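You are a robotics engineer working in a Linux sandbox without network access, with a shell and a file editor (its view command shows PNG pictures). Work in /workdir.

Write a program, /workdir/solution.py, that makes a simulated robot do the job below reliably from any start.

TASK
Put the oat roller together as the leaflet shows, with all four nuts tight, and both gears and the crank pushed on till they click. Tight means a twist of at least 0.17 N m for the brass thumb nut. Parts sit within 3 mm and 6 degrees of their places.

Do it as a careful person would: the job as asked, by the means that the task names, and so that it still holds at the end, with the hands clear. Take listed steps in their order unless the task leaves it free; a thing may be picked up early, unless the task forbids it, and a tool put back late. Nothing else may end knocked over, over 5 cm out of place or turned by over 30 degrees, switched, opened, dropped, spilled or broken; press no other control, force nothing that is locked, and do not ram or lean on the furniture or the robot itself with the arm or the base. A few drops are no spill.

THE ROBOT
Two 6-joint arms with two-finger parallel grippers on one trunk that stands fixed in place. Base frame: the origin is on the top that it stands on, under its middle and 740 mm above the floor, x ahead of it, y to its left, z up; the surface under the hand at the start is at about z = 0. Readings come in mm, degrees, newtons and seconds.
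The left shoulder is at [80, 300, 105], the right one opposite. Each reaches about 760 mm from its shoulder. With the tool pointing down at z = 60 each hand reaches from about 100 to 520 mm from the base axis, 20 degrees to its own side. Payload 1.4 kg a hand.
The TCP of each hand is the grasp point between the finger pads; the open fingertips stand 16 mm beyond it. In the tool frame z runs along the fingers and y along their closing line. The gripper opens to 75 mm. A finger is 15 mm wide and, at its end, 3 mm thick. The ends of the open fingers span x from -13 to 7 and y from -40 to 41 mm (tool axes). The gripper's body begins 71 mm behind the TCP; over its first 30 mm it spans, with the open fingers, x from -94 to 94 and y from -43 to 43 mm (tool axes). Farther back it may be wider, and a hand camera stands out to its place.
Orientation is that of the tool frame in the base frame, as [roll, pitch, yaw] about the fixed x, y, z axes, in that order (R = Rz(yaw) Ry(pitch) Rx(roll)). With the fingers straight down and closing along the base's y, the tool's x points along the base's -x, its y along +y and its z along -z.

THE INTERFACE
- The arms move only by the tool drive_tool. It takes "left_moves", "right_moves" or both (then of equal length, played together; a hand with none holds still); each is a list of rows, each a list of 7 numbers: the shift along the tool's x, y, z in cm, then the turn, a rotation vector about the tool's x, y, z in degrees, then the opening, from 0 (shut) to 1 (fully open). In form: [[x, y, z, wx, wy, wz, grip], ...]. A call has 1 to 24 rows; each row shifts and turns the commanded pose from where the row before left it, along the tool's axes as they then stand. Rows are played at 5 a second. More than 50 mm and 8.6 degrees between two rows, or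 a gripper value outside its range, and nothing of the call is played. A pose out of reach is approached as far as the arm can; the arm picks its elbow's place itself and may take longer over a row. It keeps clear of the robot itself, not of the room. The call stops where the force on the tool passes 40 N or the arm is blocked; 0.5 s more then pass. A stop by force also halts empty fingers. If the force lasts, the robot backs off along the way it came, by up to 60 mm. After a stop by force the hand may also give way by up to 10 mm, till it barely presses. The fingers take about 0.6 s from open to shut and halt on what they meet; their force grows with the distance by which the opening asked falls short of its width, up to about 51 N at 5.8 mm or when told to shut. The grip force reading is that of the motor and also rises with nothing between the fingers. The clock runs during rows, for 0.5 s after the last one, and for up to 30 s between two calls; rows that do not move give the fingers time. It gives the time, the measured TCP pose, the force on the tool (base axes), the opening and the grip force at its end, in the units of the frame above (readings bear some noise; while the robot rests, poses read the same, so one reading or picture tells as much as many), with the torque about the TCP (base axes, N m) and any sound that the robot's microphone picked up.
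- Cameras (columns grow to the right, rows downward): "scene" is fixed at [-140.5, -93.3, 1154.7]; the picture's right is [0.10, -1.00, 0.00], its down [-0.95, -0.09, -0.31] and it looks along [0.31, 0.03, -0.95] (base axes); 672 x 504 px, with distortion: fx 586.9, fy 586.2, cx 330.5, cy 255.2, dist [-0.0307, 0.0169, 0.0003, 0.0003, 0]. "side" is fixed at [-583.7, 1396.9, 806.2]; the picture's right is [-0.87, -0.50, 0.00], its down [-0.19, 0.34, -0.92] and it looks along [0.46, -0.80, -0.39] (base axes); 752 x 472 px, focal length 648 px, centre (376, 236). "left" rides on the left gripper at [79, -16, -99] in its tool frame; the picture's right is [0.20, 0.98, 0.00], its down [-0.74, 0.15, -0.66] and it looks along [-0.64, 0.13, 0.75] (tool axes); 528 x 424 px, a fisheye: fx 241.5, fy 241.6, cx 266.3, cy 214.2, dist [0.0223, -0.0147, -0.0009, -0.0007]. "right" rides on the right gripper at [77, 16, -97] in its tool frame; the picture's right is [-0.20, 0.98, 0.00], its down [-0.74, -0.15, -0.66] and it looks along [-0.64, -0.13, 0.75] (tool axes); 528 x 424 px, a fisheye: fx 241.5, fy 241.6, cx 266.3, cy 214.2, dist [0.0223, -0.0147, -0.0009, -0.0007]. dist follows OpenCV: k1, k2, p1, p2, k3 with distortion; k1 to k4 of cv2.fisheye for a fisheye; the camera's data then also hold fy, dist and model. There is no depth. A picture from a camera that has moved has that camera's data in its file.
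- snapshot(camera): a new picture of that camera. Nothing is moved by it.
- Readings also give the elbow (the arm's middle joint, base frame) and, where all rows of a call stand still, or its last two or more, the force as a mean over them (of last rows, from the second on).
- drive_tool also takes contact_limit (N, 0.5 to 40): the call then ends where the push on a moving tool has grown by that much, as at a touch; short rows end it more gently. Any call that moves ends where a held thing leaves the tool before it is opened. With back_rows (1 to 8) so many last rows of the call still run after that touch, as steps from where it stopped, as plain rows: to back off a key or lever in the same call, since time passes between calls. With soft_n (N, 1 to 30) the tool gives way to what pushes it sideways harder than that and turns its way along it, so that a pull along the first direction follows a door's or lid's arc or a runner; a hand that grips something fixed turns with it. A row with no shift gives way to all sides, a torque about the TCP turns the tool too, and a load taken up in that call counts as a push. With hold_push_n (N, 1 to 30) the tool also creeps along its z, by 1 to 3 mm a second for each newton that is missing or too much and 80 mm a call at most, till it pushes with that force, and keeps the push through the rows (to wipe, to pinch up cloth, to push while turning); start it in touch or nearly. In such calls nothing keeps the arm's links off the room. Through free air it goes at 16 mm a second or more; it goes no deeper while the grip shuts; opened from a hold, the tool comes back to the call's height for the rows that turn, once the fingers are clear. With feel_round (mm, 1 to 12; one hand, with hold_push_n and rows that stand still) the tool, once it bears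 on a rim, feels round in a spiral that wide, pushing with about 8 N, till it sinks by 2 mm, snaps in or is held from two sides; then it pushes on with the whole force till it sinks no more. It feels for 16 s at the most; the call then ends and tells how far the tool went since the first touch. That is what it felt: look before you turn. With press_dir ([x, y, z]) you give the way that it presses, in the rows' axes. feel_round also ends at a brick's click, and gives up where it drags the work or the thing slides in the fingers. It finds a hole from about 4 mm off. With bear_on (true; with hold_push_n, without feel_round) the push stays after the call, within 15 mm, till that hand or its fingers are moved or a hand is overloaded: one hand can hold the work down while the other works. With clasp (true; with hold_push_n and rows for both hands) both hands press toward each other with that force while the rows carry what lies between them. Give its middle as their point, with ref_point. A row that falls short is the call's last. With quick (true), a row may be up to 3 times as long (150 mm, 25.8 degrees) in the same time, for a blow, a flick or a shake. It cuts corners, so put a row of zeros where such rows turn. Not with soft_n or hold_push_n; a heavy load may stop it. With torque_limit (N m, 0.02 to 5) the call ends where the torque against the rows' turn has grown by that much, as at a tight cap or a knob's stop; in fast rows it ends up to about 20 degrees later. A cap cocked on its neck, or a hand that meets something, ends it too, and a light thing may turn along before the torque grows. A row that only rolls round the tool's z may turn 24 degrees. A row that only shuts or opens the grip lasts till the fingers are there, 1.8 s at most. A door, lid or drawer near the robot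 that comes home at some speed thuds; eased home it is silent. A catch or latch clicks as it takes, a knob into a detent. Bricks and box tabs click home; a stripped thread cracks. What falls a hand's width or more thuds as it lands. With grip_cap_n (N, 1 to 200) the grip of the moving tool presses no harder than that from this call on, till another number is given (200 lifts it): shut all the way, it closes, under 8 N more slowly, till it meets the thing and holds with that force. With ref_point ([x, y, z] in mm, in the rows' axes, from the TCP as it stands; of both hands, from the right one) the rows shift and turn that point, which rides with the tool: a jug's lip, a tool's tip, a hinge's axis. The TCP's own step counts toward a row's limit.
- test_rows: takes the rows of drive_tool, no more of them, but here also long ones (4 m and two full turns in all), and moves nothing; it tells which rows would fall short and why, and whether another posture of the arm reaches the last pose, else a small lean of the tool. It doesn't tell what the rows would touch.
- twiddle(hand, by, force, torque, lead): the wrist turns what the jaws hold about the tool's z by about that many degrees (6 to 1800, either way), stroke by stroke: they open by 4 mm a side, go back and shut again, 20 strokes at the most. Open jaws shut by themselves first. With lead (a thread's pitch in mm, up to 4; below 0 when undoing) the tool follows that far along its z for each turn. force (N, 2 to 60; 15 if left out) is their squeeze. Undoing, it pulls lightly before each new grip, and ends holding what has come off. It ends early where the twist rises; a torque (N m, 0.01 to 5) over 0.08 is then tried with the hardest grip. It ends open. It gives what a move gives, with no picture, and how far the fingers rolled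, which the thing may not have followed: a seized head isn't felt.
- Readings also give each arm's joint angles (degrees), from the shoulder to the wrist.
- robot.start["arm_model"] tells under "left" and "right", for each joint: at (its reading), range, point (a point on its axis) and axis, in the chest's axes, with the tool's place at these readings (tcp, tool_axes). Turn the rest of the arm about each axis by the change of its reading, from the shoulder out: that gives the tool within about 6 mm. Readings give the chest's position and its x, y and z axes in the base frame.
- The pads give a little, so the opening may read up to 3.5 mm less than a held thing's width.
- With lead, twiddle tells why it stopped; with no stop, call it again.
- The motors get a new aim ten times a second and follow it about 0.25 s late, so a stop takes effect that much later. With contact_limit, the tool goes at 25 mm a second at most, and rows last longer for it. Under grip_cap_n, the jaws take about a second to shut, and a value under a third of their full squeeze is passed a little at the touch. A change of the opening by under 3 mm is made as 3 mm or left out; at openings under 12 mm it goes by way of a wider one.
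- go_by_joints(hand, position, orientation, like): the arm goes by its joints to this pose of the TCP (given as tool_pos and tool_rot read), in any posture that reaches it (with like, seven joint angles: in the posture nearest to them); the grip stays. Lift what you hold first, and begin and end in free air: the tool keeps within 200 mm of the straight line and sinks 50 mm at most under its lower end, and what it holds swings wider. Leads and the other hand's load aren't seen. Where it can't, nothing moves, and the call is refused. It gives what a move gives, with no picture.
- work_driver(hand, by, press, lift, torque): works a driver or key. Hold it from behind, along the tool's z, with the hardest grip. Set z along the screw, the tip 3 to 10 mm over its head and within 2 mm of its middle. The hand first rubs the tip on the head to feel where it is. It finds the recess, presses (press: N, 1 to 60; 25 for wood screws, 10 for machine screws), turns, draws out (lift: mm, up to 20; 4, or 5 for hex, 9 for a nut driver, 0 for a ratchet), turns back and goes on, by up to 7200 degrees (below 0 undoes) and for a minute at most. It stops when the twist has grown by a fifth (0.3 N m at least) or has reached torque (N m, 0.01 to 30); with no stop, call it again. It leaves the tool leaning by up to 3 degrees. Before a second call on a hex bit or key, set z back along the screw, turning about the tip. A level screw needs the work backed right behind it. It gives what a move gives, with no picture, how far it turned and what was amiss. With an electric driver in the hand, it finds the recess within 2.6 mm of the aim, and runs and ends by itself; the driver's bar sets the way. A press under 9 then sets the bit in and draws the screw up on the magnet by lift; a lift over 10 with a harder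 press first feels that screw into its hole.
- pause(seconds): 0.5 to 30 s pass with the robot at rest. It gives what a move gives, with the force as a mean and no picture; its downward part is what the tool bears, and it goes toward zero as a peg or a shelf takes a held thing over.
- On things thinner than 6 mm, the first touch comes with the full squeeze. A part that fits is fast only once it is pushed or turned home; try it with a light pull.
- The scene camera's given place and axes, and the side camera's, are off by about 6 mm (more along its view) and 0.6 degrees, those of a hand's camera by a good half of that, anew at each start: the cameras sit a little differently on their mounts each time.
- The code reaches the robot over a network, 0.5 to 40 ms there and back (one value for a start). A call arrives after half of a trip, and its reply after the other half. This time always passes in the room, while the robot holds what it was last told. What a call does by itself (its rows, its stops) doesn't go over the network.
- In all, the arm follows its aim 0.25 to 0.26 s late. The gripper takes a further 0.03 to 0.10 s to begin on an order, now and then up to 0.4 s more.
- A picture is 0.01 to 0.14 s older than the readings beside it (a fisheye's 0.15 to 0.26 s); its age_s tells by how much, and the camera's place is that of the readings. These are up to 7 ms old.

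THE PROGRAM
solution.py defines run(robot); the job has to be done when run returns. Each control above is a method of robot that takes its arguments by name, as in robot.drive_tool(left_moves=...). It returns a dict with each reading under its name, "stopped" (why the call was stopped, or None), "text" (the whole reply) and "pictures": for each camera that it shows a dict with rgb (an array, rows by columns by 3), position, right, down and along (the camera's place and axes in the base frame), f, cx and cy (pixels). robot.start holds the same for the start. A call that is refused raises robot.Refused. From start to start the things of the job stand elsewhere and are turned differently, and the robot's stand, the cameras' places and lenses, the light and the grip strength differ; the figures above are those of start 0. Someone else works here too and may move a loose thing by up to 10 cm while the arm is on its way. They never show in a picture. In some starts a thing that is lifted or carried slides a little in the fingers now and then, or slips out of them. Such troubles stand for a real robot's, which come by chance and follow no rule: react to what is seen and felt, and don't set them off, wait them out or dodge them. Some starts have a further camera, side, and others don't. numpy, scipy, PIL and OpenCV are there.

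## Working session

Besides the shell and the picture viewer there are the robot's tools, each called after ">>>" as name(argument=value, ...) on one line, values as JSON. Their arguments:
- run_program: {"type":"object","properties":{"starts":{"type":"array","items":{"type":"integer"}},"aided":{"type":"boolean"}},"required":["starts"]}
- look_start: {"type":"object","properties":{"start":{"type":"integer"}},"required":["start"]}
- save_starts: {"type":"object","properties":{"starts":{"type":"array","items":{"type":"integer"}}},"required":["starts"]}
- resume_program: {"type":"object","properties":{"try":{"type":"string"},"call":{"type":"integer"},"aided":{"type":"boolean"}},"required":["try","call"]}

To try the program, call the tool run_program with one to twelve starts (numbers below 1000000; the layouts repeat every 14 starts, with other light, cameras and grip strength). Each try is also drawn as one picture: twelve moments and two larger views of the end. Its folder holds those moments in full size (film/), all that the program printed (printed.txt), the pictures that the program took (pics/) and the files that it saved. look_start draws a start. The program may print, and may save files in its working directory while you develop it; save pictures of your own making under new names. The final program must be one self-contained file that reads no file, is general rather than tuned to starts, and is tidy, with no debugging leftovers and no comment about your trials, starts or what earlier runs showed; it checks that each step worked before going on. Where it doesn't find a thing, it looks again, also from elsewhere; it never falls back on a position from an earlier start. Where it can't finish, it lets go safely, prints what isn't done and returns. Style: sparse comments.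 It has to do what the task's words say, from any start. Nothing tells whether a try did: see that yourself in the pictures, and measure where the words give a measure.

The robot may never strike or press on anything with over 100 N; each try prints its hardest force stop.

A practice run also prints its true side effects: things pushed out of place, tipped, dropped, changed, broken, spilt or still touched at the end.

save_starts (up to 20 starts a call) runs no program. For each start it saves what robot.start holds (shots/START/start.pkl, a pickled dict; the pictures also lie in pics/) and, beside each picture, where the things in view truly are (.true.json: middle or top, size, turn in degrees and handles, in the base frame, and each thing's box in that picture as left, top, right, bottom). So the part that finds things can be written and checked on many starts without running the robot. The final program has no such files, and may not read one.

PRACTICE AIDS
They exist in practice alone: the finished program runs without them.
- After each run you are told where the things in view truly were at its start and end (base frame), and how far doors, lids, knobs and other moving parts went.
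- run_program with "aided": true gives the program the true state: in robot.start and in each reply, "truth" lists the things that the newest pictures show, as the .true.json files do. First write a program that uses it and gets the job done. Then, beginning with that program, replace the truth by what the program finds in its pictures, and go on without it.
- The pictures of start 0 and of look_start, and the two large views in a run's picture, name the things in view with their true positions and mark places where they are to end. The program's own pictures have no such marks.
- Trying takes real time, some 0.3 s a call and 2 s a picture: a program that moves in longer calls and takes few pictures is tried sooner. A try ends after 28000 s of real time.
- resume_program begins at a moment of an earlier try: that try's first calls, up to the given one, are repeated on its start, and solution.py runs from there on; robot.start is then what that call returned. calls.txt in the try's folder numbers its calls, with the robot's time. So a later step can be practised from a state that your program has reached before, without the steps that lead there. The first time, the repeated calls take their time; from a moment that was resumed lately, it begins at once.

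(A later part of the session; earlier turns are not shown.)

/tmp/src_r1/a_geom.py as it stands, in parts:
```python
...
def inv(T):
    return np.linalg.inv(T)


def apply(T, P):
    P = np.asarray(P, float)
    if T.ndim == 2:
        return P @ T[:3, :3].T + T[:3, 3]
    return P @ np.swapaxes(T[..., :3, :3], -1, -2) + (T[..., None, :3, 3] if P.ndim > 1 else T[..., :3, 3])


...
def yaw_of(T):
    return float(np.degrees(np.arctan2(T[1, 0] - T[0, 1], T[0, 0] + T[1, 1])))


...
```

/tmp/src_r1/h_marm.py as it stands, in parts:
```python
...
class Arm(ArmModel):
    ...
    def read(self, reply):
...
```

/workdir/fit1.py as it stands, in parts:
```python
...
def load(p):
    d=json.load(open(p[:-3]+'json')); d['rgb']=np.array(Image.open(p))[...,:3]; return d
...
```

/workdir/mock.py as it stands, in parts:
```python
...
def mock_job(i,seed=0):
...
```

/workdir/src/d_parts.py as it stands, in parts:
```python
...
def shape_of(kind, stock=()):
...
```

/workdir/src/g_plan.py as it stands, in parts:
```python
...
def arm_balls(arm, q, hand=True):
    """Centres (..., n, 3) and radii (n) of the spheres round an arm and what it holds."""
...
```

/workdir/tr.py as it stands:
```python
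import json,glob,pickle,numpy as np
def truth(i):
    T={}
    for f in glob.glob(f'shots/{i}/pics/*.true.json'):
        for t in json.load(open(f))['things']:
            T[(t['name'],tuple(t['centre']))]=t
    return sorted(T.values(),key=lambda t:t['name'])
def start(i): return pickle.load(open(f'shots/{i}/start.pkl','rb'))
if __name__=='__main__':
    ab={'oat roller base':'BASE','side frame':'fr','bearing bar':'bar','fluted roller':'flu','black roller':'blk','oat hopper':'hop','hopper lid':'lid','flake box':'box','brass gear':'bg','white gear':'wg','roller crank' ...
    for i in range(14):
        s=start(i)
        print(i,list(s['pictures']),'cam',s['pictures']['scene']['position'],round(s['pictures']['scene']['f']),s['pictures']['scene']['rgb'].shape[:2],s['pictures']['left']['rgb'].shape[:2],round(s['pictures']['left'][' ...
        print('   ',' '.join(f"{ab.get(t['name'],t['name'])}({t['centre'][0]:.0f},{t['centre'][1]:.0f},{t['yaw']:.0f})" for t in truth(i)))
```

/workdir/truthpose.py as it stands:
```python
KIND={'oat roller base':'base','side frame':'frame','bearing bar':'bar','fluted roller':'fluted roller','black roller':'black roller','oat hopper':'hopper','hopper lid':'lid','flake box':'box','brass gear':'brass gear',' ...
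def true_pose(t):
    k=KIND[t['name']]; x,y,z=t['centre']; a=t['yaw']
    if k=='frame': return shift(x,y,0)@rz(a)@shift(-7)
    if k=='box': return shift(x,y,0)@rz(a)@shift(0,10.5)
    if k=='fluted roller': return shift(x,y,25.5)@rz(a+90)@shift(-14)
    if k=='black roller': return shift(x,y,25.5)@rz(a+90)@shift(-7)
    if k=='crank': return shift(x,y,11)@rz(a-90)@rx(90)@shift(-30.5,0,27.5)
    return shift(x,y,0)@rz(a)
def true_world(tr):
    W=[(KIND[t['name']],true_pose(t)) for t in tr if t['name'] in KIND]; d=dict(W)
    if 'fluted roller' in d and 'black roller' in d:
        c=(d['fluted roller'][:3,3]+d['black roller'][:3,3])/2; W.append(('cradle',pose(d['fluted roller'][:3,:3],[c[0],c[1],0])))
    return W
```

```bash
cd /workdir; cat src/h_find.py; cat mock.py; cat mall.sh lg.sh
```

```text
# ---------------------------------------------------------------- finding things

# Brightness, red over green and green over blue (logarithms, against the table), and how busy the picture is there.
TONES = np.array([
    [(0.0, 0.0, 0.0, 0.14), (0.08, 0.025, 0.047, 0.11)], [(-1.06, -0.05, -0.1, 0.3), (0.39, 0.11, 0.18, 0.2)],
    [(-0.79, -0.15, 0.14, 0.38), (0.37, 0.14, 0.13, 0.1)], [(-0.73, 0.48, 0.28, 0.36), (0.28, 0.24, 0.27, 0.16)],
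    [(-0.25, 0.12, 0.42, 0.44), (0.24, 0.08, 0.42, 0.06)], [(-0.01, -0.07, -0.1, 0.39), (0.2, 0.06, 0.11, 0.07)],
    [(-0.15, -0.05, -0.08, 0.41), (0.23, 0.08, 0.13, 0.07)], [(-0.28, 0.12, 0.23, 0.42), (0.27, 0.08, 0.21, 0.08)]], np.float32)
LEVELS = np.array([0, 12, 21, 38, 58, 79, 130, 200, 263])
CELL = 5
TWO_WAYS = ('base', 'frame', 'cradle', 'box')
EVERYWHERE = ((-300, -1050), (1100, 1050))


class Shot:
    """A picture kept for searching, with the robot masked out."""

    def __init__(self, world, eye, pic):
        self.world, self.eye, self.q, self.view = world, eye, eye.q, View(pic)
        lens, I = self.view.lens, inv(eye.camera)
        rays = lens.rays(np.mgrid[1.5:lens.h:4, 1.5:lens.w:4][::-1].transpose(1, 2, 0))
        balls = [FIXED_BALLS, np.c_[FOOT_PLATES[::3], np.full(len(FOOT_PLATES[::3]), 10)]]
        balls += [np.column_stack(arm_balls(h, h.q, h is not eye)) + [0, 0, 0, 6 if h.settled else 18] for h in world.hands]
        balls = np.vstack(balls)
        C = apply(I, balls[:, :3])
        far = np.linalg.norm(C, axis=1)
        seen = far > balls[:, 3] + (70 if eye in world.hands else 0)
        limit = np.sqrt(far ** 2 - np.minimum(balls[:, 3], far) ** 2)[seen]
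        self.robot = np.array([(row @ C[seen].T > limit).any(-1) for row in rays])
        self.view.free = self.full_size(~self.robot)
        if eye in world.hands:
            M = inv(eye.pose) @ eye.camera
            self.robot |= hand_shape(round(eye.opening)).hides(M[:3, 3], apply(M, 400 * rays.reshape(-1, 3)), 2).reshape(rays.shape[:2])
        self.robot |= rays[..., 2] < 0.47

    def full_size(self, mask):
        return cv2.resize(mask.astype(np.uint8), self.view.rgb.shape[1::-1], interpolation=cv2.INTER_NEAREST)

    def refresh(self):
        """Takes up the latest camera estimate, and masks the things that are known."""
        self.camera = self.eye.camera_at(self.q)
        self.view.free = self.full_size(~self.robot)
        for thing in self.world.known:
            self.cover(thing)

    def cover(self, thing):
        for corners in thing.shape.corners:
            P = corners if len(corners) > 8 else (corners + np.linspace(0, 0.5, 5)[:, None, None, None] * (corners[:, None] - corners))
            P = apply(inv(self.camera) @ thing.pose, P.reshape(-1, 3))
            P = P[unit(P)[:, 2] > 0.2]
            if len(P):
                cv2.fillConvexPoly(self.view.free, cv2.convexHull(np.round(self.view.lens.project(P)).astype(np.int32)), 0)

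    def sharpness(self, P):
        """How much the picture can tell about these points (0 to 1), and their pixels."""
        Pc = apply(inv(self.camera), P)
        uv = self.view.lens.project(Pc)
        fine = np.minimum(1.5 * self.view.lens.fx / np.linalg.norm(Pc, axis=-1), 1) ** 2
        return fine * self.view.inside(Pc, uv), uv

    @cached_property
    def paints(self):
        """How well each pixel agrees with each paint (0 to 1)."""
        corners = np.array([t.middle[:2] for t in self.world.known] + [(-60, 0), (200, 0), (60, 200), (60, -200)])
        table = np.c_[self.world.rng.dirichlet(np.full(len(corners), 0.2), 3000) @ corners, np.zeros(3000)]
        weight, uv = self.sharpness(table)
        tone = np.log(self.view.soft + 6) @ np.array([[0.5, 1, 0], [0.5, -1, 1], [0, 0, -1]], np.float32)
        if np.count_nonzero(weight) < 30:
            return None
        plain = np.median(lookup(tone, uv[weight > 0]), 0)
        tone -= plain
        busy = cv2.GaussianBlur(np.linalg.norm(self.view.field(0), axis=2), (0, 0), 3)
        light, red, yellow = tone.transpose(2, 0, 1)
        bare = np.float32((busy < 0.25) & (light > -0.75) & (yellow > -0.08 - 0.3 * np.minimum(light, 0)) & (red < 0.1 - 0.12 * light))
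        local = cv2.GaussianBlur(bare[..., None] * tone, (0, 0), 16) / (cv2.GaussianBlur(bare, (0, 0), 16)[..., None] + 0.03)
        tone = np.dstack([tone - local, busy])
        odds = np.dstack([np.prod(1 + ((tone - mean) / sd) ** 2 / 5, 2) ** -1.5 / np.sqrt(sd.prod()) for mean, sd in TONES])
        return np.uint8(255 * odds / odds.max(2, keepdims=True))


class Guise:
    """One way in which a kind of thing can lie, with sample points (x, y, level, paint) of how it looks from above."""

    def __init__(self, kind, rest=np.eye(4), stock=()):
        self.shape, self.stock = shape_of(kind, stock), stock
        rest = shift(*-apply(rest, self.shape.middle)[:2]) @ rest
        self.rest = shift(z=max(-apply(rest, self.shape.hull)[:, 2].min(), 0)) @ rest
        P, paint = self.shape.skin
        top = np.random.default_rng(0).permutation(len(P))[:1500]
        top = top[~self.shape.hides(apply(inv(self.rest), (0, 0, 5000)), P[top], -0.4)]
        P, paint = apply(self.rest, P[top]), paint[top]
        level = np.abs(P[:, 2:] - LEVELS).argmin(1)
        near = np.flatnonzero(np.abs(P[:, 2] - LEVELS[level]) < 8)
        shares = np.sqrt(np.bincount(paint[near]))
        near = np.concatenate([near[paint[near] == k][:int(60 * share / shares.sum())] for k, share in enumerate(shares)])
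        self.inner, self.level, self.paint = P[near, :2], level[near], paint[near]
        eye = apply(inv(self.rest), (0, 0, 5000))
        P = self.shape.edges(eye)
        P, D = (x[~self.shape.hides(eye, P)] for x in (apply(self.rest, P), self.shape.along @ self.rest[:3, :3].T))
        level = np.abs(P[:, 2:] - LEVELS).argmin(1)
        near = np.random.default_rng(0).permutation(np.flatnonzero((np.abs(P[:, 2] - LEVELS[level]) < 8) & (np.abs(D[:, 2]) < 0.1)))[:70]
        self.edge, self.edge_level, self.edge_way = P[near, :2], level[near], np.arctan2(D[near, 0], -D[near, 1])
        flat = apply(self.rest, self.shape.hull)[:, :2]
        sides, ways = ConvexHull(flat).equations, unit(rz(np.arange(-30, 330, 30.0))[:, :2, 0] * np.ptp(flat, axis=0))
        reach = ((11 - sides[:, 2]) / np.maximum(ways @ sides[:, :2].T, 1e-6)).min(1)
        self.outer = (ways * reach[:, None]).reshape(4, 3, 2)
        self.outer_level = level[cKDTree(P[:, :2]).query(self.outer)[1]]
        self.radius = np.linalg.norm(flat, axis=1).max()
        upright = self.rest[2, 2] > 0.99
        span = 1 if kind in ROUND and upright else 180 if upright and kind in ('base', 'bar', 'hopper', 'lid') else 360
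        self.yaws = np.linspace(0, span, int(span / np.clip(520 / self.radius, 5, 15)) or 1, endpoint=False)


@lru_cache(None)
def guises(kind):
    if kind == 'cradle':
        return [Guise(kind, stock=stock) for stock in (ROLLERS, ROLLERS[::-1])]
    return [Guise(kind, rx(a)) for a in (90, -90)] if kind == 'crank' else [Guise(kind)]


class Chart:
    """The paints seen at each place and height over a part of the table, pooled over some shots."""

    def __init__(self, world, shots, area):
        self.world = world
        for shot in shots:
            shot.refresh()
        self.shots = [shot for shot in shots if shot.paints is not None]
        self.x, self.y = (np.arange(lo, hi, CELL, np.float32) for lo, hi in zip(*area))
        self.paints = np.zeros((len(LEVELS), len(PAINTS), len(self.x), len(self.y)), np.float32)
        self.edges = np.zeros((len(LEVELS), len(self.x), len(self.y)), np.complex64)
        for paints, edges, z in zip(self.paints, self.edges, LEVELS):
            P = np.dstack([*np.meshgrid(self.x, self.y, indexing='ij'), np.full(edges.shape, z, np.float32)])
            total = np.full(edges.shape, 0.04, np.float32)
            for shot in self.shots:
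                weight, uv = map(np.float32, shot.sharpness(P))
                for k in (0, 4):
                    paints[k:k + 4] += cv2.remap(shot.paints[..., k:k + 4], uv, None, cv2.INTER_LINEAR).transpose(2, 0, 1) * weight
                field = cv2.remap(shot.view.field(1.8), uv, None, cv2.INTER_LINEAR).view(np.complex64)[..., 0]
                across = np.sqrt(field).conj()
                across = sum((across * d).real * k for d, k in zip(np.gradient(uv.view(np.complex64)[..., 0]), (1, 1j)))
                edges += across ** 2 / (np.abs(across) ** 2 + 1e-9) * np.abs(field) * weight
                total += weight
            paints /= 255 * total
            edges /= total

    def mean(self, maps, points, yaw):
        """For each place, the mean of the maps at the points of a thing that lies there."""
        total = np.zeros((len(self.x), len(self.y)), np.float32)
        for image, (i, j) in zip(maps, np.round(points @ rz(yaw)[:2, :2].T / CELL).astype(int)):
            h, w = max(len(self.x) - abs(i), 0), max(len(self.y) - abs(j), 0)
            total[max(-i, 0):, max(-j, 0):][:h, :w] += image[max(i, 0):, max(j, 0):][:h, :w]
        return total / len(points)

    def fits(self, guise):
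        """For each yaw and place: how well the thing's paints show with bare table on all four sides, and its edges as well."""
        @lru_cache(30)
        def across(level, sector):
            return np.ascontiguousarray((self.edges[level] * np.complex64(np.exp(-2j * np.pi * sector / 12))).real)

        P = self.paints
        around = np.maximum(P[:, 0], 0.7 * P[:, -1]) * (1 - 0.7 * P[:, np.bincount(guise.paint).argmax()])
        around += 0.5 * np.maximum(1 - 2 * P.max(1), 0) + 0.05
        around = np.maximum(around, around[0])
        inner = [P[level, paint] for level, paint in zip(guise.level, guise.paint)]
        sides = [([around[level] for level in levels], points) for levels, points in zip(guise.outer_level, guise.outer)]
        colours, scores = np.zeros((2, len(guise.yaws), len(self.x), len(self.y)), np.uint8)
        for k, yaw in enumerate(guise.yaws):
            colour = self.mean(inner, guise.inner, yaw) * np.prod([self.mean(*side, yaw) for side in sides], 0) ** 0.25
            sectors = np.round((guise.edge_way + np.radians(yaw)) * 12 / np.pi).astype(int) % 12
            edges = self.mean(map(across, guise.edge_level, sectors), guise.edge, yaw) + 0.1
            colours[k], scores[k] = np.clip([200 * colour, 400 * colour * edges], 0, 255)
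        return colours, scores

    def candidates(self, guise, count, hints):
        """Likely poses, the hinted ones among them, each with its colour score."""
        x, y = self.x[:, None], self.y
        colours, scores = self.fits(guise)
        if guise.shape is shape_of('leaflet', ()):
            for layer, facing in zip(scores, np.radians(guise.yaws)):
                layer *= x * np.cos(facing) + y * np.sin(facing) > 250
        else:
            scores *= (np.hypot(x - 60, np.abs(y) - 300) < 880) & (x > -250)
        best, found = scores.max(0), []
        for T in hints:
            flat = T @ inv(guise.rest)
            i, j = np.abs(self.x - flat[0, 3]).argmin(), np.abs(self.y - flat[1, 3]).argmin()
            if flat[2, 2] > 0.99:
                found.append((colours[:, max(i - 1, 0):i + 2, max(j - 1, 0):j + 2].max() / 200, T))
        for thing in self.world.known:
            for x, y, z, r in np.c_[apply(thing.pose, thing.shape.balls[:, :3]), thing.shape.balls[:, 3]]:
                cv2.circle(best, (int((y - self.y[0]) / CELL), int((x - self.x[0]) / CELL)), int(r / CELL), 0, -1)
        for _ in range(count):
            i, j = np.unravel_index(best.argmax(), best.shape)
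            if best[i, j] < 20:
                break
            cv2.circle(best, (int(j), int(i)), int(guise.radius / CELL) + 1, 0, -1)
            n = int(guise.radius / CELL / 3)
            i, j = max(i - n, 0), max(j - n, 0)
            near = scores[:, i:i + 2 * n + 1, j:j + 2 * n + 1]
            by_yaw = near.max((1, 2))
            peaks = (by_yaw >= np.roll(by_yaw, 1)) & (by_yaw >= np.roll(by_yaw, -1)) & (by_yaw > 0.75 * by_yaw.max())
            for k in sorted(np.flatnonzero(peaks), key=by_yaw.__getitem__, reverse=True)[:4]:
                a, b = np.unravel_index(near[k].argmax(), near[k].shape)
                found.append((colours[k, i + a, j + b] / 200, shift(self.x[i + a], self.y[j + b]) @ rz(guise.yaws[k]) @ guise.rest))
        return found

    def tracks(self, shape, T, count):
        """A shape's edges in the shots that show it best, each with a weight."""
        worth = np.array([shot.sharpness(apply(T, shape.point[::8]))[0].mean() for shot in self.shots])
        found = [(Track(self.shots[k].view, shape, inv(self.shots[k].camera) @ T, []), worth[k]) for k in np.argsort(-worth)[:count]]
        return [(track, weight) for track, weight in found if len(track.shown) > 15]

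    def edge_fit(self, guise, T):
        """Slides and turns a pose onto the edges seen: (score, pose)."""
        score, free = 0.0, np.eye(6)[:, 2:5] * [0.1 * (len(guise.yaws) > 1), *[2.5 + guise.radius / 16] * 2]
        for scale in (1, 0.4):
            flat, tracks = pose(T[:3, :3].T, guise.shape.middle), self.tracks(guise.shape, T, 4)
            if not tracks:
                return 0.0, T
            parts = [(track.view, *track.slide(90, self.world.rng), weight) for track, weight in tracks]
            score, g = search([(view, uv, angle * weight, J @ adjoint(flat) @ free * scale) for view, uv, angle, J, weight in parts],
                              self.world.rng, 400, 2)
            T = nudge(T @ flat, free * scale @ g) @ inv(flat)
            if score < 0.15:
                break
        return score, T

    def match(self, shape, T, only=None):
        """The share of a shape's edges (or of `only` some) that the shots show just where they belong."""
        slack = adjoint(shift(*shape.middle)) @ np.diag(spread(0.3, 1.2) ** 2) @ adjoint(shift(*shape.middle)).T
        hits, total = 0.0, 0.03
        for track, weight in self.tracks(shape, T, 6):
            track.measure(track.Z, 3)
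            change = np.zeros(6)
            for blur in (1.3, 0.9, 0.7, 0.6):
                H, b = track.normal_equations(change, blur)
                change = np.linalg.solve(H + inv(slack), b)
            share = track.share * (1 if only is None else only[track.shown])
            weight *= min(share.sum() / 12, 1)
            hits, total = hits + weight * np.minimum(track.hit * 1.6, 1) @ share / (share.sum() + 1e-6), total + weight
        return hits / total

    def crowded(self, guise, T):
        P = apply(T, guise.shape.skin[0][::5])
        near = [t for t in self.world.known if np.linalg.norm(t.middle - P.mean(0)) < t.shape.radius + guise.shape.radius]
        return any(np.mean(t.shape.depth(apply(inv(t.pose), P)).min(1) < 0.5) > 0.12 for t in near)

    def take(self, thing, guise, T):
        self.world.put_on_table(thing, T, 2, 2)
        for kind, at in zip(guise.stock, CRADLE_SEATS):
            self.world.put(self.world.of(kind)[0], T @ shift(0, *at), None, spread((0.01, 0.3, 1.5), (3, 2, 0.3)))
        for shot, member in product(self.shots, [thing, *self.world.of(*guise.stock)]):
            shot.cover(member)

    def lead(self, first, second):
        """By how much one (guise, pose) shows better than another, judged by the edges that they do not share."""
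        points = [apply(T, guise.shape.edges(apply(inv(T), T[:3, 3] + (0, 0, 900)))) for guise, T in (first, second)]
        a, b = (self.match(guise.shape, T, cKDTree(others).query(own)[0] > 2.5)
                for (guise, T), own, others in zip((first, second), points, points[::-1]))
        return a - b

    def best_twin(self, kind, guise, T):
        """Of a pose and its look-alikes, the one that shows best, and its lead over the next."""
        about = T @ inv(guise.rest) @ shift(-7 * (kind == 'frame'))
        turned = about @ rz(180) @ inv(about) @ T
        twins = [(guise, T), (guise, turned)]
        if kind != 'base':
            twins[1] = guise, self.edge_fit(guise, turned)[1]
        leads = self.lead(*twins)
        guise, T = twins[int(leads < 0)]
        if guise.stock:
            guise = max(guises(kind), key=lambda g: self.stock_fit(g, T))
        return guise, T, abs(leads)

    def stock_fit(self, guise, T):
        """How much brighter the fluted roller's place is than the black one's."""
        light = {kind: np.zeros(2) for kind in ROLLERS}
        for shot, (kind, at) in product(self.shots, zip(guise.stock, CRADLE_SEATS)):
            weight, uv = shot.sharpness(apply(T @ shift(0, *at), [(x, 0, 8) for x in range(-20, 21, 4)]))
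            light[kind] += weight @ np.log(lookup(shot.view.soft, uv).mean(1) + 6), weight.sum() + 1e-6
        return np.divide(*light['fluted roller']) - np.divide(*light['black roller'])

    def ranked(self, kind, count, hints):
        found = []
        for guise in guises(kind):
            for colour, T in self.candidates(guise, count, hints):
                edges, T = self.edge_fit(guise, T)
                match = self.match(guise.shape, T) if edges > 0.12 else 0
                if match > 0.5:
                    found.append((0.4 * colour + edges + 0.6 * match, guise, T))
                self.tried(kind, colour, edges, match, T)  #D
        return sorted(found, key=lambda f: -f[0])

    def find(self, things, least):
        """Places those of the lost things that show clearly, large ones first."""
        for kind in COUNT:
            wanted = [t for t in things if t.kind == kind and t.lost and not (kind in ROLLERS and self.world.of('cradle')[0].lost)]
            hints = [t.pose for t in wanted if t.pose[:2, 3].any()]
            for score, guise, T in self.ranked(kind, len(wanted) + 4 + 4 * (kind == 'brass gear'), hints) if wanted else []:
                if wanted and score > least and not self.crowded(guise, T):
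                    thing = wanted.pop()
                    if kind in TWO_WAYS:
                        guise, T, thing.sure = self.best_twin(kind, guise, T)
                    self.take(thing, guise, T)
# kinematic stand-in for the robot: no pictures, perfect tracking; for debugging the planner
exec(open('dev.py').read())
import os
exec(open('plot.py').read())
LAY=pickle.load(open('layouts.pkl','rb'))
class Mock:
    class Refused(Exception): pass
    def __init__(s,st):
        s.start=st; s.T={k:T_of(st,k) for k in('left','right')}; s.g={k:75. for k in s.T}; s.job=None; s.rows=0; s.width=0
    def reply(s):
        r={'text':'heard: snap','stopped':None,'pictures':{}}
        for k,T in s.T.items():
            r.update({k+'_tool_pos':T[:3,3].copy(),k+'_tool_rot':Rotation.from_matrix(T[:3,:3]).as_euler('xyz',degrees=True),k+'_opening':s.g[k],k+'_finger_force':0,k+'_force':[0,0,0],k+'_wrist_torque':[0,0,0.4]})
        return r
    def drive_tool(s,**kw):
        for k in s.T:
            for r in kw.get(k+'_moves',[]):
                m=3 if kw.get('quick') else 1; assert np.linalg.norm(r[:3])<=5*m and np.linalg.norm(r[3:6])<=8.6*m
                s.T[k]=nudge(s.T[k],np.r_[np.radians(r[3:6]),np.array(r[:3])*10]); s.g[k]=r[6]*75; s.rows+=1
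                if r[6]==0: s.g[k]=s.width
        return s.reply()
def fake_look(self,view=None):
    Counter.pics+=1; self.view=None
    for t in self.world.things:
        t.match=0.9
        if t.kind in('bar','box') and t.seat and t.parent is not self: t.rel=t.seat.goal
Arm.look=fake_look; Arm.picture=lambda s:None; Arm.note=lambda *a:None
View=lambda p:None
STIFFNESS=STIFFNESS*1e4
_grasp=Hands.grasp
def grasp(self,thing,way):
    self.robot.robot.width=way.grip.width; return _grasp(self,thing,way)
Hands.grasp=grasp
_screw=Job.screw
def screw(self,*a):
    self.robot.robot.width=23; return _screw(self,*a)
Job.screw=screw
def review(self):
    Counter.pics+=1
    for t in self.world.things: t.lost=False
Scout.review=review
QUIET=('settle','closed','in hand','bite','down','slide','push','on','tighten','  more','MISFIT','stroke','lift','hauled','after','over','pressed','drawn')
def log(*a):
    if a[0] not in QUIET: print('%d %.1f'%(Counter.n,time.time()-T0),*a,flush=True)
def show_truth(*a): pass
def mock_job(i,seed=0):
    robot=Counter(Mock(start(i))); job=Job(robot); rng=np.random.default_rng(seed); L=list(LAY[i])
    if sum(k=='nut' for k,T in L)<4: L.append(('nut',shift(150,230)))
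    for k,T in L:
        t=[t for t in job.world.of(k) if t.lost][0]; job.world.put_on_table(t,T,2,2)
    if seed:
        for a in job.arms: a.error[a.ZERO]=rng.normal(size=6)*[1,1,1,3,3,3]; a.error[a.STAND]=rng.normal(size=6)*spread((0.8,0.8,0.01),(8,8,4))
    def survey():
        for arm in job.arms: arm.follow([np.r_[arm.q[0], PARKED[:4], arm.q[5]], np.r_[-45, PARKED]], 42)
        corners = [apply(t.pose, t.shape.hull) for t in job.world.things] + [FOOT_PLATES, [(-48, 0, 0)]]
        job.table = ConvexHull(np.vstack(corners)[:, :2]).equations
    job.survey=survey
    return job
if __name__=='__main__':
    i=int(sys.argv[1]); job=mock_job(i,int(sys.argv[2]) if len(sys.argv)>2 else 0); B=job.base.pose
    _bb=job.bring_base
    def bb():
        _bb(); cv2.imwrite('/tmp/mock/%d.png'%i,draw_layout([(t.kind,t.pose) for t in job.world.things],str(i),[B]))
    job.bring_base=bb
    try: job.assemble(); print('DONE',end=' ')
    except Trouble as e: print('FAILED',e,end=' ')
    print('pics',Counter.pics,'rows',job.robot.robot.rows,'calls',Counter.n,'cpu',round(time.time()-T0))
export OMP_NUM_THREADS=1 OPENBLAS_NUM_THREADS=1
S=$1; shift
echo $@ | tr ' ' '\n' | xargs -P2 -I{} sh -c "timeout 900 python3 mock.py {} $S > /tmp/mock/{}.txt 2>&1"
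for i in $@; do echo "$i: hauls $(grep -c 'PICK base' /tmp/mock/$i.txt) relays $(grep -c RELAY /tmp/mock/$i.txt) draws $(grep -c DRAW /tmp/mock/$i.txt) troubles $(grep -c TROUBLE /tmp/mock/$i.txt) $(tail -1 /tmp/mock/$i.txt | cut -c1-150)"; done
# lg.sh RUN FROM TO [all]: compact log between two call numbers
awk -v a=$2 -v b=$3 '$1 ~ /^[0-9]+$/ && $1>=a && $1<=b {$2=""; print}' runs/$1/log.txt | { if [ -z "$4" ]; then grep -vE "  look|  scene|settle|  ! .\"stopped in"; else cat; fi; } | sed -E 's/([0-9]\.[0-9]{2})[0-9]+/\1/g; s/stopped in row [0-9]+ \([a-z]+ hand\)://; s/the force on the tool changed.*/CONTACT/' | cut -c1-${W:-200}
```

```bash
cd /workdir; export OMP_NUM_THREADS=1 OPENBLAS_NUM_THREADS=1; cat dev.py; cat > /tmp/w1.py <<'E'
exec(open('/workdir/dev.py').read())
LAY=pickle.load(open('layouts.pkl','rb'))
for i in range(14):
    L=[T for k,T in LAY[i] if k=='leaflet'][0]; I=inv(L)
    far=max(apply(I@T,shape_of(k).hull)[:,0].max() for k,T in LAY[i] if k!='leaflet')
    print(i,np.round(L[:2,3]),round(yaw_of(L)),'feet',np.round(apply(I,[(60,300,0),(60,-300,0),(0,0,0)])[:,:2]).tolist(),'farthest thing x',round(far))
E
python3 /tmp/w1.py; W=220 sh lg.sh 022_start43 0 60 all | head -50
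```

```text
import glob,pickle,time,json,sys
for f in sorted(glob.glob('/workdir/src/*.py')): exec(compile(open(f).read(),f,'exec'))
from tr import *
np.set_printoptions(suppress=True,linewidth=200,precision=2,legacy='1.25')
exec(open('/workdir/truthpose.py').read())
def T_of(o,s): return pose(Rotation.from_euler('xyz',o[s+'_tool_rot'],degrees=True).as_matrix(),o[s+'_tool_pos'])
def tile(ims,n):
    ims=list(ims)
    while len(ims)%n: ims.append(ims[0]*0)
    return np.vstack([np.hstack(ims[i:i+n]) for i in range(0,len(ims),n)])
def gam(im,g=0.7): return (255*(im/255.)**g).astype(np.uint8)
0 [539. 157.] 0 feet [[-480.0, 141.0], [-477.0, -459.0], [-538.0, -159.0]] farthest thing x -20
1 [738. 200.] -40 feet [[-583.0, -361.0], [-196.0, -819.0], [-435.0, -629.0]] farthest thing x -43
2 [568. -70.] -5 feet [[-536.0, 328.0], [-488.0, -270.0], [-572.0, 24.0]] farthest thing x 61
3 [557. -68.] 1 feet [[-490.0, 377.0], [-501.0, -223.0], [-556.0, 78.0]] farthest thing x 97
4 [614.  64.] 0 feet [[-552.0, 240.0], [-557.0, -360.0], [-614.0, -59.0]] farthest thing x -31
5 [607. 216.] 2 feet [[-544.0, 100.0], [-561.0, -500.0], [-612.0, -199.0]] farthest thing x -36
6 [440. 127.] 50 feet [[-114.0, 402.0], [-571.0, 14.0], [-381.0, 254.0]] farthest thing x 17
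7 [454. 207.] 45 feet [[-213.0, 345.0], [-637.0, -80.0], [-468.0, 175.0]] farthest thing x 37
8 [453.  47.] 46 feet [[-95.0, 458.0], [-524.0, 37.0], [-351.0, 290.0]] farthest thing x -26
9 [386. 225.] 44 feet [[-184.0, 280.0], [-599.0, -154.0], [-434.0, 104.0]] farthest thing x -31
10 [492. 141.] 49 feet [[-161.0, 431.0], [-616.0, 40.0], [-428.0, 281.0]] farthest thing x -56
11 [468.  18.] 44 feet [[-102.0, 486.0], [-515.0, 51.0], [-352.0, 309.0]] farthest thing x -12
12 [421. 149.] 46 feet [[-143.0, 365.0], [-574.0, -52.0], [-400.0, 199.0]] farthest thing x 90
13 [408. 236.] 47 feet [[-192.0, 297.0], [-628.0, -116.0], [-451.0, 134.0]] farthest thing x -2
0  cwd /workdir/runs/022_start43 2
3  scene
3  find base [340. 242.] -125 0.45 leaflet [740. 211.] -40 1.00 lid [ 214. -243.] 65 1.00 hopper [332. -74.] 121 1.00 frame [649. 381.] -40 0.58 frame [529. 168.] -133 0.61 cradle [140. 67.] -138 0.50 fluted roller [120.
5  look left pic5 [10.7 2.2] bas83 lid89 hop78 fra79 fra88 cra80 flu68 bla79 box80 cra80 bar91 whi91 bra84 nut92 nut85 F55
7  look left pic7 [9.5 1.3] lid93 hop71 cra77 bla68 box89 cra73 whi91 F90
9  look left pic9 [1.1 0.1] bas81 hop73 fra87 fra89 cra70 flu81 bla80 box82 bar96 bar97 bra84 nut86 nut96 nut86 nut87 F78
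12  look right pic12 [12.8 1.8] bas71 hop70 fra81 fra77 cra66 flu53 bla62 box65 cra72 bar61 bar67 whi80 bra89 nut81 nut94 nut81 F85
14  look right pic14 [8. 1.] bas71 hop33 fra72 cra65 flu67 bla70 box98 bar80 whi86 bra79 nut74 F83
16  look right pic16 [0.4 0. ] lid83 hop62 fra83 cra39 bla70 box65 cra62 whi83 F69
16  find base [340. 233.] -125 0.34 leaflet [738. 205.] -39 1.00 lid [ 215. -252.] 66 1.00 hopper [333. -79.] 122 1.00 frame [647. 373.] -40 0.65 frame [527. 160.] -132 0.51 cradle [139. 58.] -138 0.57 fluted roller [119
16  STEP OK survey clock 60.7
17  scene bas86 lid95 hop74 fra87 fra94 cra89 flu79 bla74 box75 cra78 bar93 bar98 whi92 bra98 nut89 nut95 nut89 nut82
17  ROUTE 5.7 [86, 41] from [ 340.08 232.88 -124.93] to [ 374.55 120.71 -159.75] 2.2 1.6 ['box']
17  RELAY box [453. 39. 20.] 14 0 [ 504. -104.]
17  PICK box right [452. 29. 0.] tool z [ 0.06 0.5 -0.87] x [-0.11 -0.86 -0.5 ] centre [-26.8 0. 35.5] cost 0.9 1.5 6
18  ! ['the right forearm leant on something, up to 19 N', ' the arm was blocked; the commanded pose is now the measured one']
18  TROUBLE Trouble('the right arm was stopped on its way:  the arm was blocked; the commanded pose is now the measured one')
19  scene bas87 lid91 hop75 fra87 fra94 cra89 flu77 bla75 box75 cra78 bar94 bar98 whi92 bra98 nut92 nut93 nut89 nut82
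19  ROUTE 6.3 [77, 24, 88] from [ 340.06 232.84 -124.93] to [322.54 55.49 -93.23] 1.8 1.7 ['hopper']
19  RELAY hopper [333. -80. 38.] 16 0 [ 460. -144.]
19  PICK hopper right [333. -80. 0.] tool z [ 0.42 0.27 -0.87] x [-0.73 -0.46 -0.5 ] centre [52.5 0. 71.5] cost 0.5 1.29 6
20  ! ['the right forearm leant on something, up to 10 N', ' the arm was blocked; the commanded pose is now the measured one']
20  TROUBLE Trouble('the right arm was stopped on its way:  the arm was blocked; the commanded pose is now the measured one')
21  scene bas87 lid91 hop75 fra87 fra94 cra89 flu78 bla76 box75 cra76 bar94 bar98 whi92 bra98 nut92 nut94 nut89 nut81
21  ROUTE 5.3 [77, 73] from [ 340.05 232.83 -124.93] to [300.25 76. -71.93] 3.3 3.3 []
21  PICK base left [340. 233. -0.] tool z [ 0.21 -0.15 -0.97] x [-0.79 0.55 -0.26] centre [ 39. -42. 100.] cost 0.07 1.84 6
24  look left pic24 [1.2 0.2] bas81 hop88 fra78 cra78 flu80 bla79 box80 bar84 bar95 nut94 nut96 nut89 F75
26  look left pic26 [0.4 0.2] bas78 hop86 fra78 cra81 flu82 bla73 box87 bar85 nut94 nut96 nut87 F81
28  settle [-0.27 -0.05 -0.19]
30  lift 16 5.6 [ 1.83 -4.79 2.86] [ -1.55 1.66 -20.73] [ 0.3 -0.01 0.04] 1.0
31  lift 19 5.6 [ 2.44 -6.38 3.46] [ 0.03 1.42 -20.95] [0.22 0.07 0.01] 1.2
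32  lift 22 5.6 [ 3.05 -6.37 3.77] [ -0.19 0.57 -20.27] [0.24 0.07 0.02] 1.3
33  lift 25 5.6 [ 3.9 -6.89 4.74] [ 3.58 -1.08 -18.99] [0.26 0.06 0.03] 2.1
34  lift 28 5.6 [ 4.19 -7.89 5.53] [ -1.86 1.43 -21.8 ] [0.18 0.09 0.02] 2.1
35  lift 31 5.6 [ 4.61 -7.99 5.76] [ -1.3 0.48 -21.24] [0.19 0.14 0.02] 2.4
36  hauled 5.6 [17.41 -5.27 3.11] [ 1.88 6.62 -23.31] [ 0.2 -0.19 -0.01] 4.4 None
40  look left pic40 [0.8 0.3] bas81 hop91 fra83 box88 bar89 nut94 F78
40  after [326.26 141.03 -86.81] [325.97 143.18 -86.06] 0.83 planned [311.41 143.86 -90.14] stud [ 39. -42.] step [106.07 56.11]
41  scene bas86 lid95 hop75 fra87 fra94 cra-- flu-- bla-- box72 cra75 bar94 bar98 whi92 bra-- nut91 nut93 nut89 nut82
41  ROUTE 5.3 [6, 74] from [325.65 143.29 -85.98] to [289.97 77.42 -71.43] 3.3 3.3 []
41  PICK base left [326. 143. 0.] tool z [ 0.28 -0.42 -0.86] x [-0.48 0.72 -0.5 ] centre [-39. -42. 100.] cost 0.3 1.54 6
43  look left pic43 [0.4 0.1] bas67 hop80 fra77 fra75 cra74 flu85 bla82 box73 cra70 bar81 nut77 F87
45  look left pic45 [0.1 0.1] bas69 hop81 fra78 fra77 cra76 flu87 bla84 box73 cra75 bar81 nut81 F90
51  settle [0.76 0.06 0.26]
53  lift 16 5.6 [2.49 3.49 2.46] [ 4.59 -3.66 -20.33] [-0.19 0.18 0.01] 1.2
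54  lift 19 5.6 [2.89 3.58 3.37] [ 4.69 -4.64 -20.38] [-0.08 0.26 0.01] 1.2
55  lift 22 5.6 [3.39 3.09 4.18] [ -0.22 -2.07 -23.07] [-0.11 0.21 -0.01] 1.2
56  lift 25 5.6 [4.19 2.58 5.57] [ 1.83 -1.21 -21.47] [-0.09 0.26 -0.04] 1.5
57  lift 28 5.6 [5. 2.49 6.42] [ 0.86 -1.17 -20.82] [-0.05 0.28 0. ] 1.4
58  lift 31 5.6 [5.5 1.39 7.31] [ 0. 0.37 -21.21] [-0.05 0.33 -0.03] 1.6
```

```bash
cd /workdir; export OMP_NUM_THREADS=1 OPENBLAS_NUM_THREADS=1; cat > /tmp/w2.py <<'E'
exec(open('/workdir/mock.py').read().split("if __name__")[0])
job=mock_job(8); a=job.arms[0]
for p in [(-20,70,80,90,0),(-28,70,86,90,0),(-30,72,86,90,0),(-35,80,84,90,0),(-15,75,82,60,110),(15,45,82,60,110),(-15,75,82,120,-110)]:
    C,r=arm_balls(a,np.r_[0,p]); x=C[:,0]-60
    i=(x+r).argmax(); j=(x-r).argmin()
    print(p,'front',round((x+r)[i]),'z',round(C[i,2]),'back',round((x-r)[j]),'z',round(C[j,2]),'low',round((C[13:,2]-r[13:]).min()),'top',round((C[:,2]+r).max()))
E
python3 /tmp/w2.py
```

```text
(-20, 70, 80, 90, 0) front 259 z 386 back -147 z 398 low 343 top 598
(-28, 70, 86, 90, 0) front 202 z 396 back -186 z 379 low 348 top 602
(-30, 72, 86, 90, 0) front 194 z 392 back -194 z 374 low 344 top 598
(-35, 80, 84, 90, 0) front 183 z 370 back -212 z 363 low 324 top 579
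(-15, 75, 82, 60, 110) front 319 z 396 back -117 z 408 low 343 top 576
(15, 45, 82, 60, 110) front 456 z 396 back 16 z 230 low 343 top 576
(-15, 75, 82, 120, -110) front 319 z 396 back -117 z 408 low 344 top 576
```

```bash
cd /workdir; cat e_far.py; ls runs | tail -8; for d in runs/023*; do echo $d; W=170 sh lg.sh $(basename $d) 0 200 | grep -E "lift|haul|after|pull|TROUB|PICK" | head -24; done
```

```text
def run(robot):
    robot = Counter(robot)
    job = Job(robot)
    number = int(os.getcwd().split('start')[-1])
    job.survey(); checkpoint(job, 'survey')
    base, arm = job.base, job.arms[1]
    plans = {63: [(-60, 25, 0), (-60, 33, 0), (-45, 33, 0)], 77: [(-72, 25, 0), (-60, 25, 55), (-45, 25, 65)], 91: [(-45, 25, 55), (-72, 31, 0), (-60, 18, 0)]}[number]
    for lean, lift, angle in plans:
        try:
            radial = unit((base.middle - arm.chain.foot) * [1, 1, 0])
            stud = min(STUDS, key=lambda s: apply(base.pose, (*s, 0)) @ radial)
            gs = [g for az in range(0, 360, 10) for g in grips((*stud, 100), rz(az)[:3, 0], 5.8, (lean,), 2, 0, (0,))]
            own = shape_of('base').skin[0]
            gs = [g for g in gs if hand_shape(8).clears(apply(inv(g.tool), own), 0.1)]
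            room = Room(arm, (base,), [(base.shape, base.pose)], True)
            G = base.pose @ np.array([g.tool for g in gs])[:, None]
            way = by_cost(Choices(room, gs, pick_paths(G), (6, 4), 20 * (1 - unit(G[:, :, :3, 2] * [1, 1, 0]) @ radial)).some(5))[0]
            log('VARIANT', lean, lift, angle, 'reach', reach_of(arm, apply(base.pose, (*stud, 0))))
            job.grasp(base, way); arm.fingers(0)
            B, point, tool = base.pose, apply(inv(arm.hold.tool), arm.hold.centre), inv(base.pose) @ arm.pose
            start, d = apply(arm.pose, point), apply(rz(-angle), -radial)
            ax = np.array([radial, np.cross(UP, radial), UP])
            log('q', arm.q)
            def show(tag): log(tag, 'at', ax @ (apply(arm.pose, point) - start), 'F', ax @ arm.force, round(np.linalg.norm(arm.force)), 'T', ax @ arm.torque, 'rot', ax @ np.degrees(log_rot(arm.pose[:3, :3] @ (B @ tool)[:3, :3].T)), arm.opening)
            for k in (0.5, 0.75, 1):
                push = point, 5 * k * d + lift * k * UP
                ok = arm.line(moved(B @ tool, 4 * UP), 3, trust=0, push=push); show('lift %d' % (lift * k))
            for s in range(5, 66, 5):
                ok = arm.line(moved(B @ tool, 4 * UP + s * d), 6, trust=0, push=push, rest=0); show('pull %d' % s)
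                if not ok or (apply(arm.pose, point) - start) @ d > 16: break
            step = ((apply(arm.pose, point) - start) @ B[:3, :3])[:2]
            T = B @ flat_pose(trail(np.array(stud), step)[-1])
            job.world.put(base, T, None, spread((0.05, 0.05, 4), (3, 3, 0.1)), shift(*stud))
            arm.line(T @ tool, 3, trust=0); arm.fingers(arm.hold.opening(way.spare)); arm.resync(); arm.retreat(42)
            job.sight(arm, base)
            log('moved', ax @ (base.pose[:3, 3] - B[:3, 3]), yaw_of(base.pose) - yaw_of(B))
        except Exception:
            log(traceback.format_exc()[-500:])
022_start51
022_start52
022_start53
022_start54
022_start55
023_start63
023_start77
023_start91
runs/023_start63
18  PICK base right [ 700. -118. 0.] tool z [ 0.8 0.32 -0.5 ] x [-0.46 -0.19 -0.87] centre [-39. 42. 100.] cost 1.19 1.84 6
29  lift 12 at [1.77 0.18 4.77] F [-0.45 -0.64 -7.14] 7 T [0.06 0.12 0. ] rot [ 0.2 -0.27 0.26] 5.8
30  lift 18 at [ 2.98 -0.04 7.65] F [ -7.78 0.37 -18.12] 20 T [-0.14 -0.09 0.01] rot [ 0.19 -0.47 0.37] 5.8
31  lift 25 at [ 8.13 2.92 15.3 ] F [ 1.41 0.06 -20.68] 21 T [0.15 0.13 0.06] rot [ 1.34 -2.64 0.67] 5.8
32  pull 5 at [ 7.09 4.57 14.13] F [ 11.58 0.14 -18.9 ] 22 T [0.11 0.03 0.09] rot [ 1.32 -3.36 0.81] 5.8
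33  pull 10 at [ 6.23 5.36 14.56] F [ 22.37 2.27 -17.8 ] 29 T [-0.16 0.21 -0.03] rot [ 1.12 -4.29 1.22] 5.8
34  ! [' the force on the tool passed its limit at 40 N (the readings are from after the stop); the commanded pose is now the measured one']
34  pull 15 at [2.86 6.57 3.46] F [ 9.38 1.18 -8. ] 12 T [-0.03 -0.13 0.01] rot [ 0.81 -3.82 1.88] 5.8
38  PICK base right [ 699. -113. 0.] tool z [ 0.77 0.4 -0.5 ] x [-0.44 -0.23 -0.87] centre [-39. 42. 100.] cost 1.19 2.01 6
47  lift 16 at [ 2.66 -0.18 7.28] F [ -4.11 0.11 -14.82] 15 T [-0.02 -0.14 -0.04] rot [ 0.18 -0.78 0.21] 5.8
48  lift 24 at [ 8.46 3.04 14.04] F [ 0.11 -0.01 -20.85] 21 T [0.11 0.13 0. ] rot [ 1.11 -3.05 0.43] 5.8
49  lift 33 at [19.43 4.42 32.54] F [ -0.06 -0.14 -24.61] 25 T [0.35 0.15 0.04] rot [ 2. -7.41 0.11] 5.8
50  pull 5 at [20.02 6.64 34.56] F [ 22.58 1.32 -19.2 ] 30 T [ 0.12 0.23 -0.14] rot [ 2.4 -8.87 0.93] 5.8
51  ! [' the force on the tool passed its limit at 40 N (the readings are from after the stop); the commanded pose is now the measured one']
51  pull 10 at [ 7.27 15. 5.57] F [ 2.31 3.28 -9.5 ] 10 T [-0.41 -0.13 0.04] rot [ 2.05 -4.32 3.31] 5.8
55  PICK base right [ 700. -101. 0.] tool z [ 0.66 0.25 -0.71] x [-0.66 -0.25 -0.71] centre [-39. 42. 100.] cost 0.67 3.57 6
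68  lift 16 at [1.98 0.88 6.1 ] F [ 0.1 -0.7 -12.31] 12 T [0.05 0.23 0.07] rot [-0.01 -0.61 -0.07] 5.8
69  lift 24 at [ 6.87 4.37 10.31] F [ 2.48 -0.27 -19.59] 20 T [ 0.18 -0. 0.04] rot [ 0.61 -1.97 0.14] 5.8
70  ! [' the force on the tool passed its limit at 40 N (the readings are from after the stop); the commanded pose is now the measured one']
70  lift 33 at [13.82 18.38 4.79] F [ 12.11 1.92 -19.46] 23 T [-0.51 0.08 -0.05] rot [ 2.11 -3.47 2.94] 5.8
71  ! [' the force on the tool passed its limit at 40 N (the readings are from after the stop); the commanded pose is now the measured one']
71  pull 5 at [ 7.78 17.13 5.03] F [ -5.3 2.48 -11.5 ] 13 T [-0.35 -0.23 0.03] rot [ 2.2 -3.05 2.98] 5.8
runs/023_start77
18  PICK base right [ 699. -116. 0.] tool z [ 0.81 0.51 -0.31] x [-0.26 -0.16 -0.95] centre [-39. 42. 100.] cost 1.71 2.88 6
28  lift 12 at [1.68 0.51 6.19] F [ -5.28 -0.94 -11.16] 12 T [-0.04 -0.03 -0.05] rot [-0.02 -0.44 0.23] 5.8
29  lift 18 at [2.9 1.98 8.89] F [ -2.03 -0.31 -15.56] 16 T [-0.09 0.12 -0.07] rot [ 0.14 -1.14 0.45] 5.8
30  lift 25 at [ 6.86 3.05 17.02] F [ 4.68 -0.48 -22.43] 23 T [0.2 0.16 0.05] rot [ 1.05 -2.75 0.4 ] 5.8
31  pull 5 at [ 5.83 4.31 16.57] F [ 13.67 -1.32 -23.8 ] 27 T [ 0.13 0.12 -0.03] rot [ 1.06 -3.85 0.66] 5.8
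32  ! [' the force on the tool passed its limit at 40 N (the readings are from after the stop); the commanded pose is now the measured one']
32  pull 10 at [1.89 2.49 3.28] F [13.5 1.01 -6.7 ] 15 T [0.05 0.18 0.07] rot [ 0.71 -2.67 0.24] 5.8
36  PICK base right [ 700. -116. 0.] tool z [ 0.75 0.43 -0.5 ] x [-0.44 -0.25 -0.87] centre [-39. 42. 100.] cost 1.19 2.16 6
44  lift 12 at [1.79 2.06 5.57] F [-10.23 -1.3 -13.66] 17 T [-0.08 -0.34 0. ] rot [ 0.25 -0.13 0.55] 5.8
45  lift 18 at [3.2 4.51 8.26] F [ 0.01 -1.74 -15.49] 16 T [-0.14 0.16 -0.02] rot [ 0.43 -1.02 0.77] 5.8
46  lift 25 at [10.09 10.05 17.08] F [ -5.49 -1.13 -23.11] 24 T [ 0.13 0.14 -0.07] rot [ 1.89 -3.43 1.49] 5.6
47  pull 5 at [10.69 14.87 17.17] F [ 3.87 -1.74 -22.9 ] 23 T [ 0.1 0.16 -0.02] rot [ 1.88 -4.17 1.55] 5.6
48  pull 10 at [10.24 20. 16.76] F [ 25.29 0.01 -20.7 ] 33 T [-0.21 0.12 -0.21] rot [ 1.76 -4.93 1.95] 5.8
49  pull 15 at [10.54 22.82 15.13] F [ 24.23 -0.42 -21.5 ] 32 T [-0.15 0.1 -0.03] rot [ 1.55 -5.41 2.24] 5.8
50  ! [' the force on the tool passed its limit at 40 N (the readings are from after the stop); the commanded pose is now the measured one']
50  pull 20 at [ 8.42 22.86 3.71] F [10.85 0.83 -9.1 ] 14 T [0.08 0.08 0.06] rot [ 0.98 -4.22 1.88] 5.8
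runs/023_start91
20  PICK base right [ 699. -117. 0.] tool z [ 0.69 0.14 -0.71] x [-0.69 -0.14 -0.71] centre [-39. 42. 100.] cost 0.67 1.48 6
32  lift 12 at [1.61 2.8 4.21] F [ -9.68 -1.47 -15.36] 18 T [-0.06 -0.21 -0.04] rot [ 0.48 -0.22 0.2 ] 5.7
33  lift 18 at [2.59 4.23 6.51] F [ -7.71 -1.91 -20.16] 22 T [-0.17 -0.11 -0.06] rot [ 0.67 -0.73 0.31] 5.7
34  lift 25 at [ 9.19 11.57 13.53] F [ -6.8 -1.22 -22.89] 24 T [ 0.04 0.05 -0.04] rot [ 1.74 -2.59 1.16] 5.7
35  pull 5 at [ 8.48 15.64 10.83] F [ 21.61 1.73 -12.7 ] 25 T [-0.26 0.1 -0.07] rot [ 1.51 -3.09 1.26] 5.7
36  pull 10 at [ 8.38 17.99 10.9 ] F [ 19.53 -0.8 -14.3 ] 24 T [-0.14 0.11 0.05] rot [ 1.21 -3.59 1.28] 5.7
37  pull 15 at [ 8.09 19.14 11.74] F [ 26.55 0.11 -12.1 ] 29 T [-0.12 0.2 0.06] rot [ 0.89 -4.4 0.91] 5.7
38  pull 20 at [ 8.14 19.87 12.04] F [ 28.2 -2.13 -12.9 ] 31 T [0.02 0.08 0.11] rot [ 0.52 -5.01 0.45] 5.7
39  ! [' the force on the tool passed its limit at 40 N (the readings are from after the stop); the commanded pose is now the measured one']
39  pull 25 at [ 5.84 17.91 3.4 ] F [ 2.54 -0.93 -11. ] 11 T [-0.05 0.1 -0.08] rot [-0.34 -4.09 -0.4 ] 5.7
43  PICK base right [ 701. -105. 0.] tool z [ 0.77 0.56 -0.31] x [-0.25 -0.18 -0.95] centre [-39. 42. 100.] cost 1.71 3.16 6
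52  lift 15 at [2.03 0.61 8.37] F [ -4.44 -1.22 -16.85] 17 T [-0.02 -0.19 0.04] rot [ 0. -0.79 0.06] 5.7
53  lift 23 at [ 5.63 1.43 15.12] F [ -1.17 -0.37 -21.83] 22 T [0.18 0.2 0.02] rot [ 0.74 -2.6 -0.23] 5.7
54  lift 31 at [0.36 0.54 3.15] F [-2.85 1.29 -4.5 ] 5 T [-0.28 0.05 0.01] rot [ 0.5 0.33 -0.3 ] 5.7
56  pull 5 at [-1.24 -1.13 3.43] F [-2.74 1.98 -4.3 ] 5 T [-0.43 0.05 -0.04] rot [ 1.05 -0.66 -0.52] 5.7
60  PICK base right [ 701. -106. 0.] tool z [ 0.71 0.49 -0.5 ] x [-0.41 -0.28 -0.87] centre [-39. 42. 100.] cost 1.19 2.57 6
67  lift 9 at [1.37 0.36 3.91] F [ -3.9 0.1 -11.65] 12 T [ 0.06 -0.15 -0.01] rot [ 0.17 -0.15 -0.03] 5.7
68  lift 13 at [ 1.63 -0.13 5.82] F [ 0.79 -0.31 -10.45] 10 T [-0.1 0.01 -0.05] rot [ 0.3 -0.1 0.03] 5.7
69  lift 18 at [2.48 0.39 7.42] F [ -5.89 -0.36 -16.37] 17 T [-0.07 -0.17 -0.08] rot [ 0.46 -0.58 0.15] 5.7
70  pull 5 at [1.98 0.8 8.76] F [ 12.66 -1.33 -14.6 ] 19 T [-0.02 0.2 0.05] rot [ 0.44 -1.46 0.24] 5.7
71  pull 10 at [ 1.81 0.8 10.32] F [ 22.15 -1.38 -17.1 ] 28 T [0.16 0.01 0.11] rot [ 0.37 -2.71 0.2 ] 5.7
72  pull 15 at [ 1.13 0.75 11.19] F [ 25.67 -1.5 -19.1 ] 32 T [ 0.18 -0. 0.08] rot [ 0.36 -4.16 0.16] 5.7
73  pull 20 at [-2.85 0.8 11.51] F [ 24.31 -0.46 -20.3 ] 32 T [ 0.21 -0.17 0.1 ] rot [ 0.3 -4.53 0.11] 5.7
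74  pull 25 at [-10.08 0.43 11.08] F [ 20.01 -1.56 -19.7 ] 28 T [ 0.17 -0.23 0.12] rot [ 0.22 -4.01 -0.03] 5.7
```

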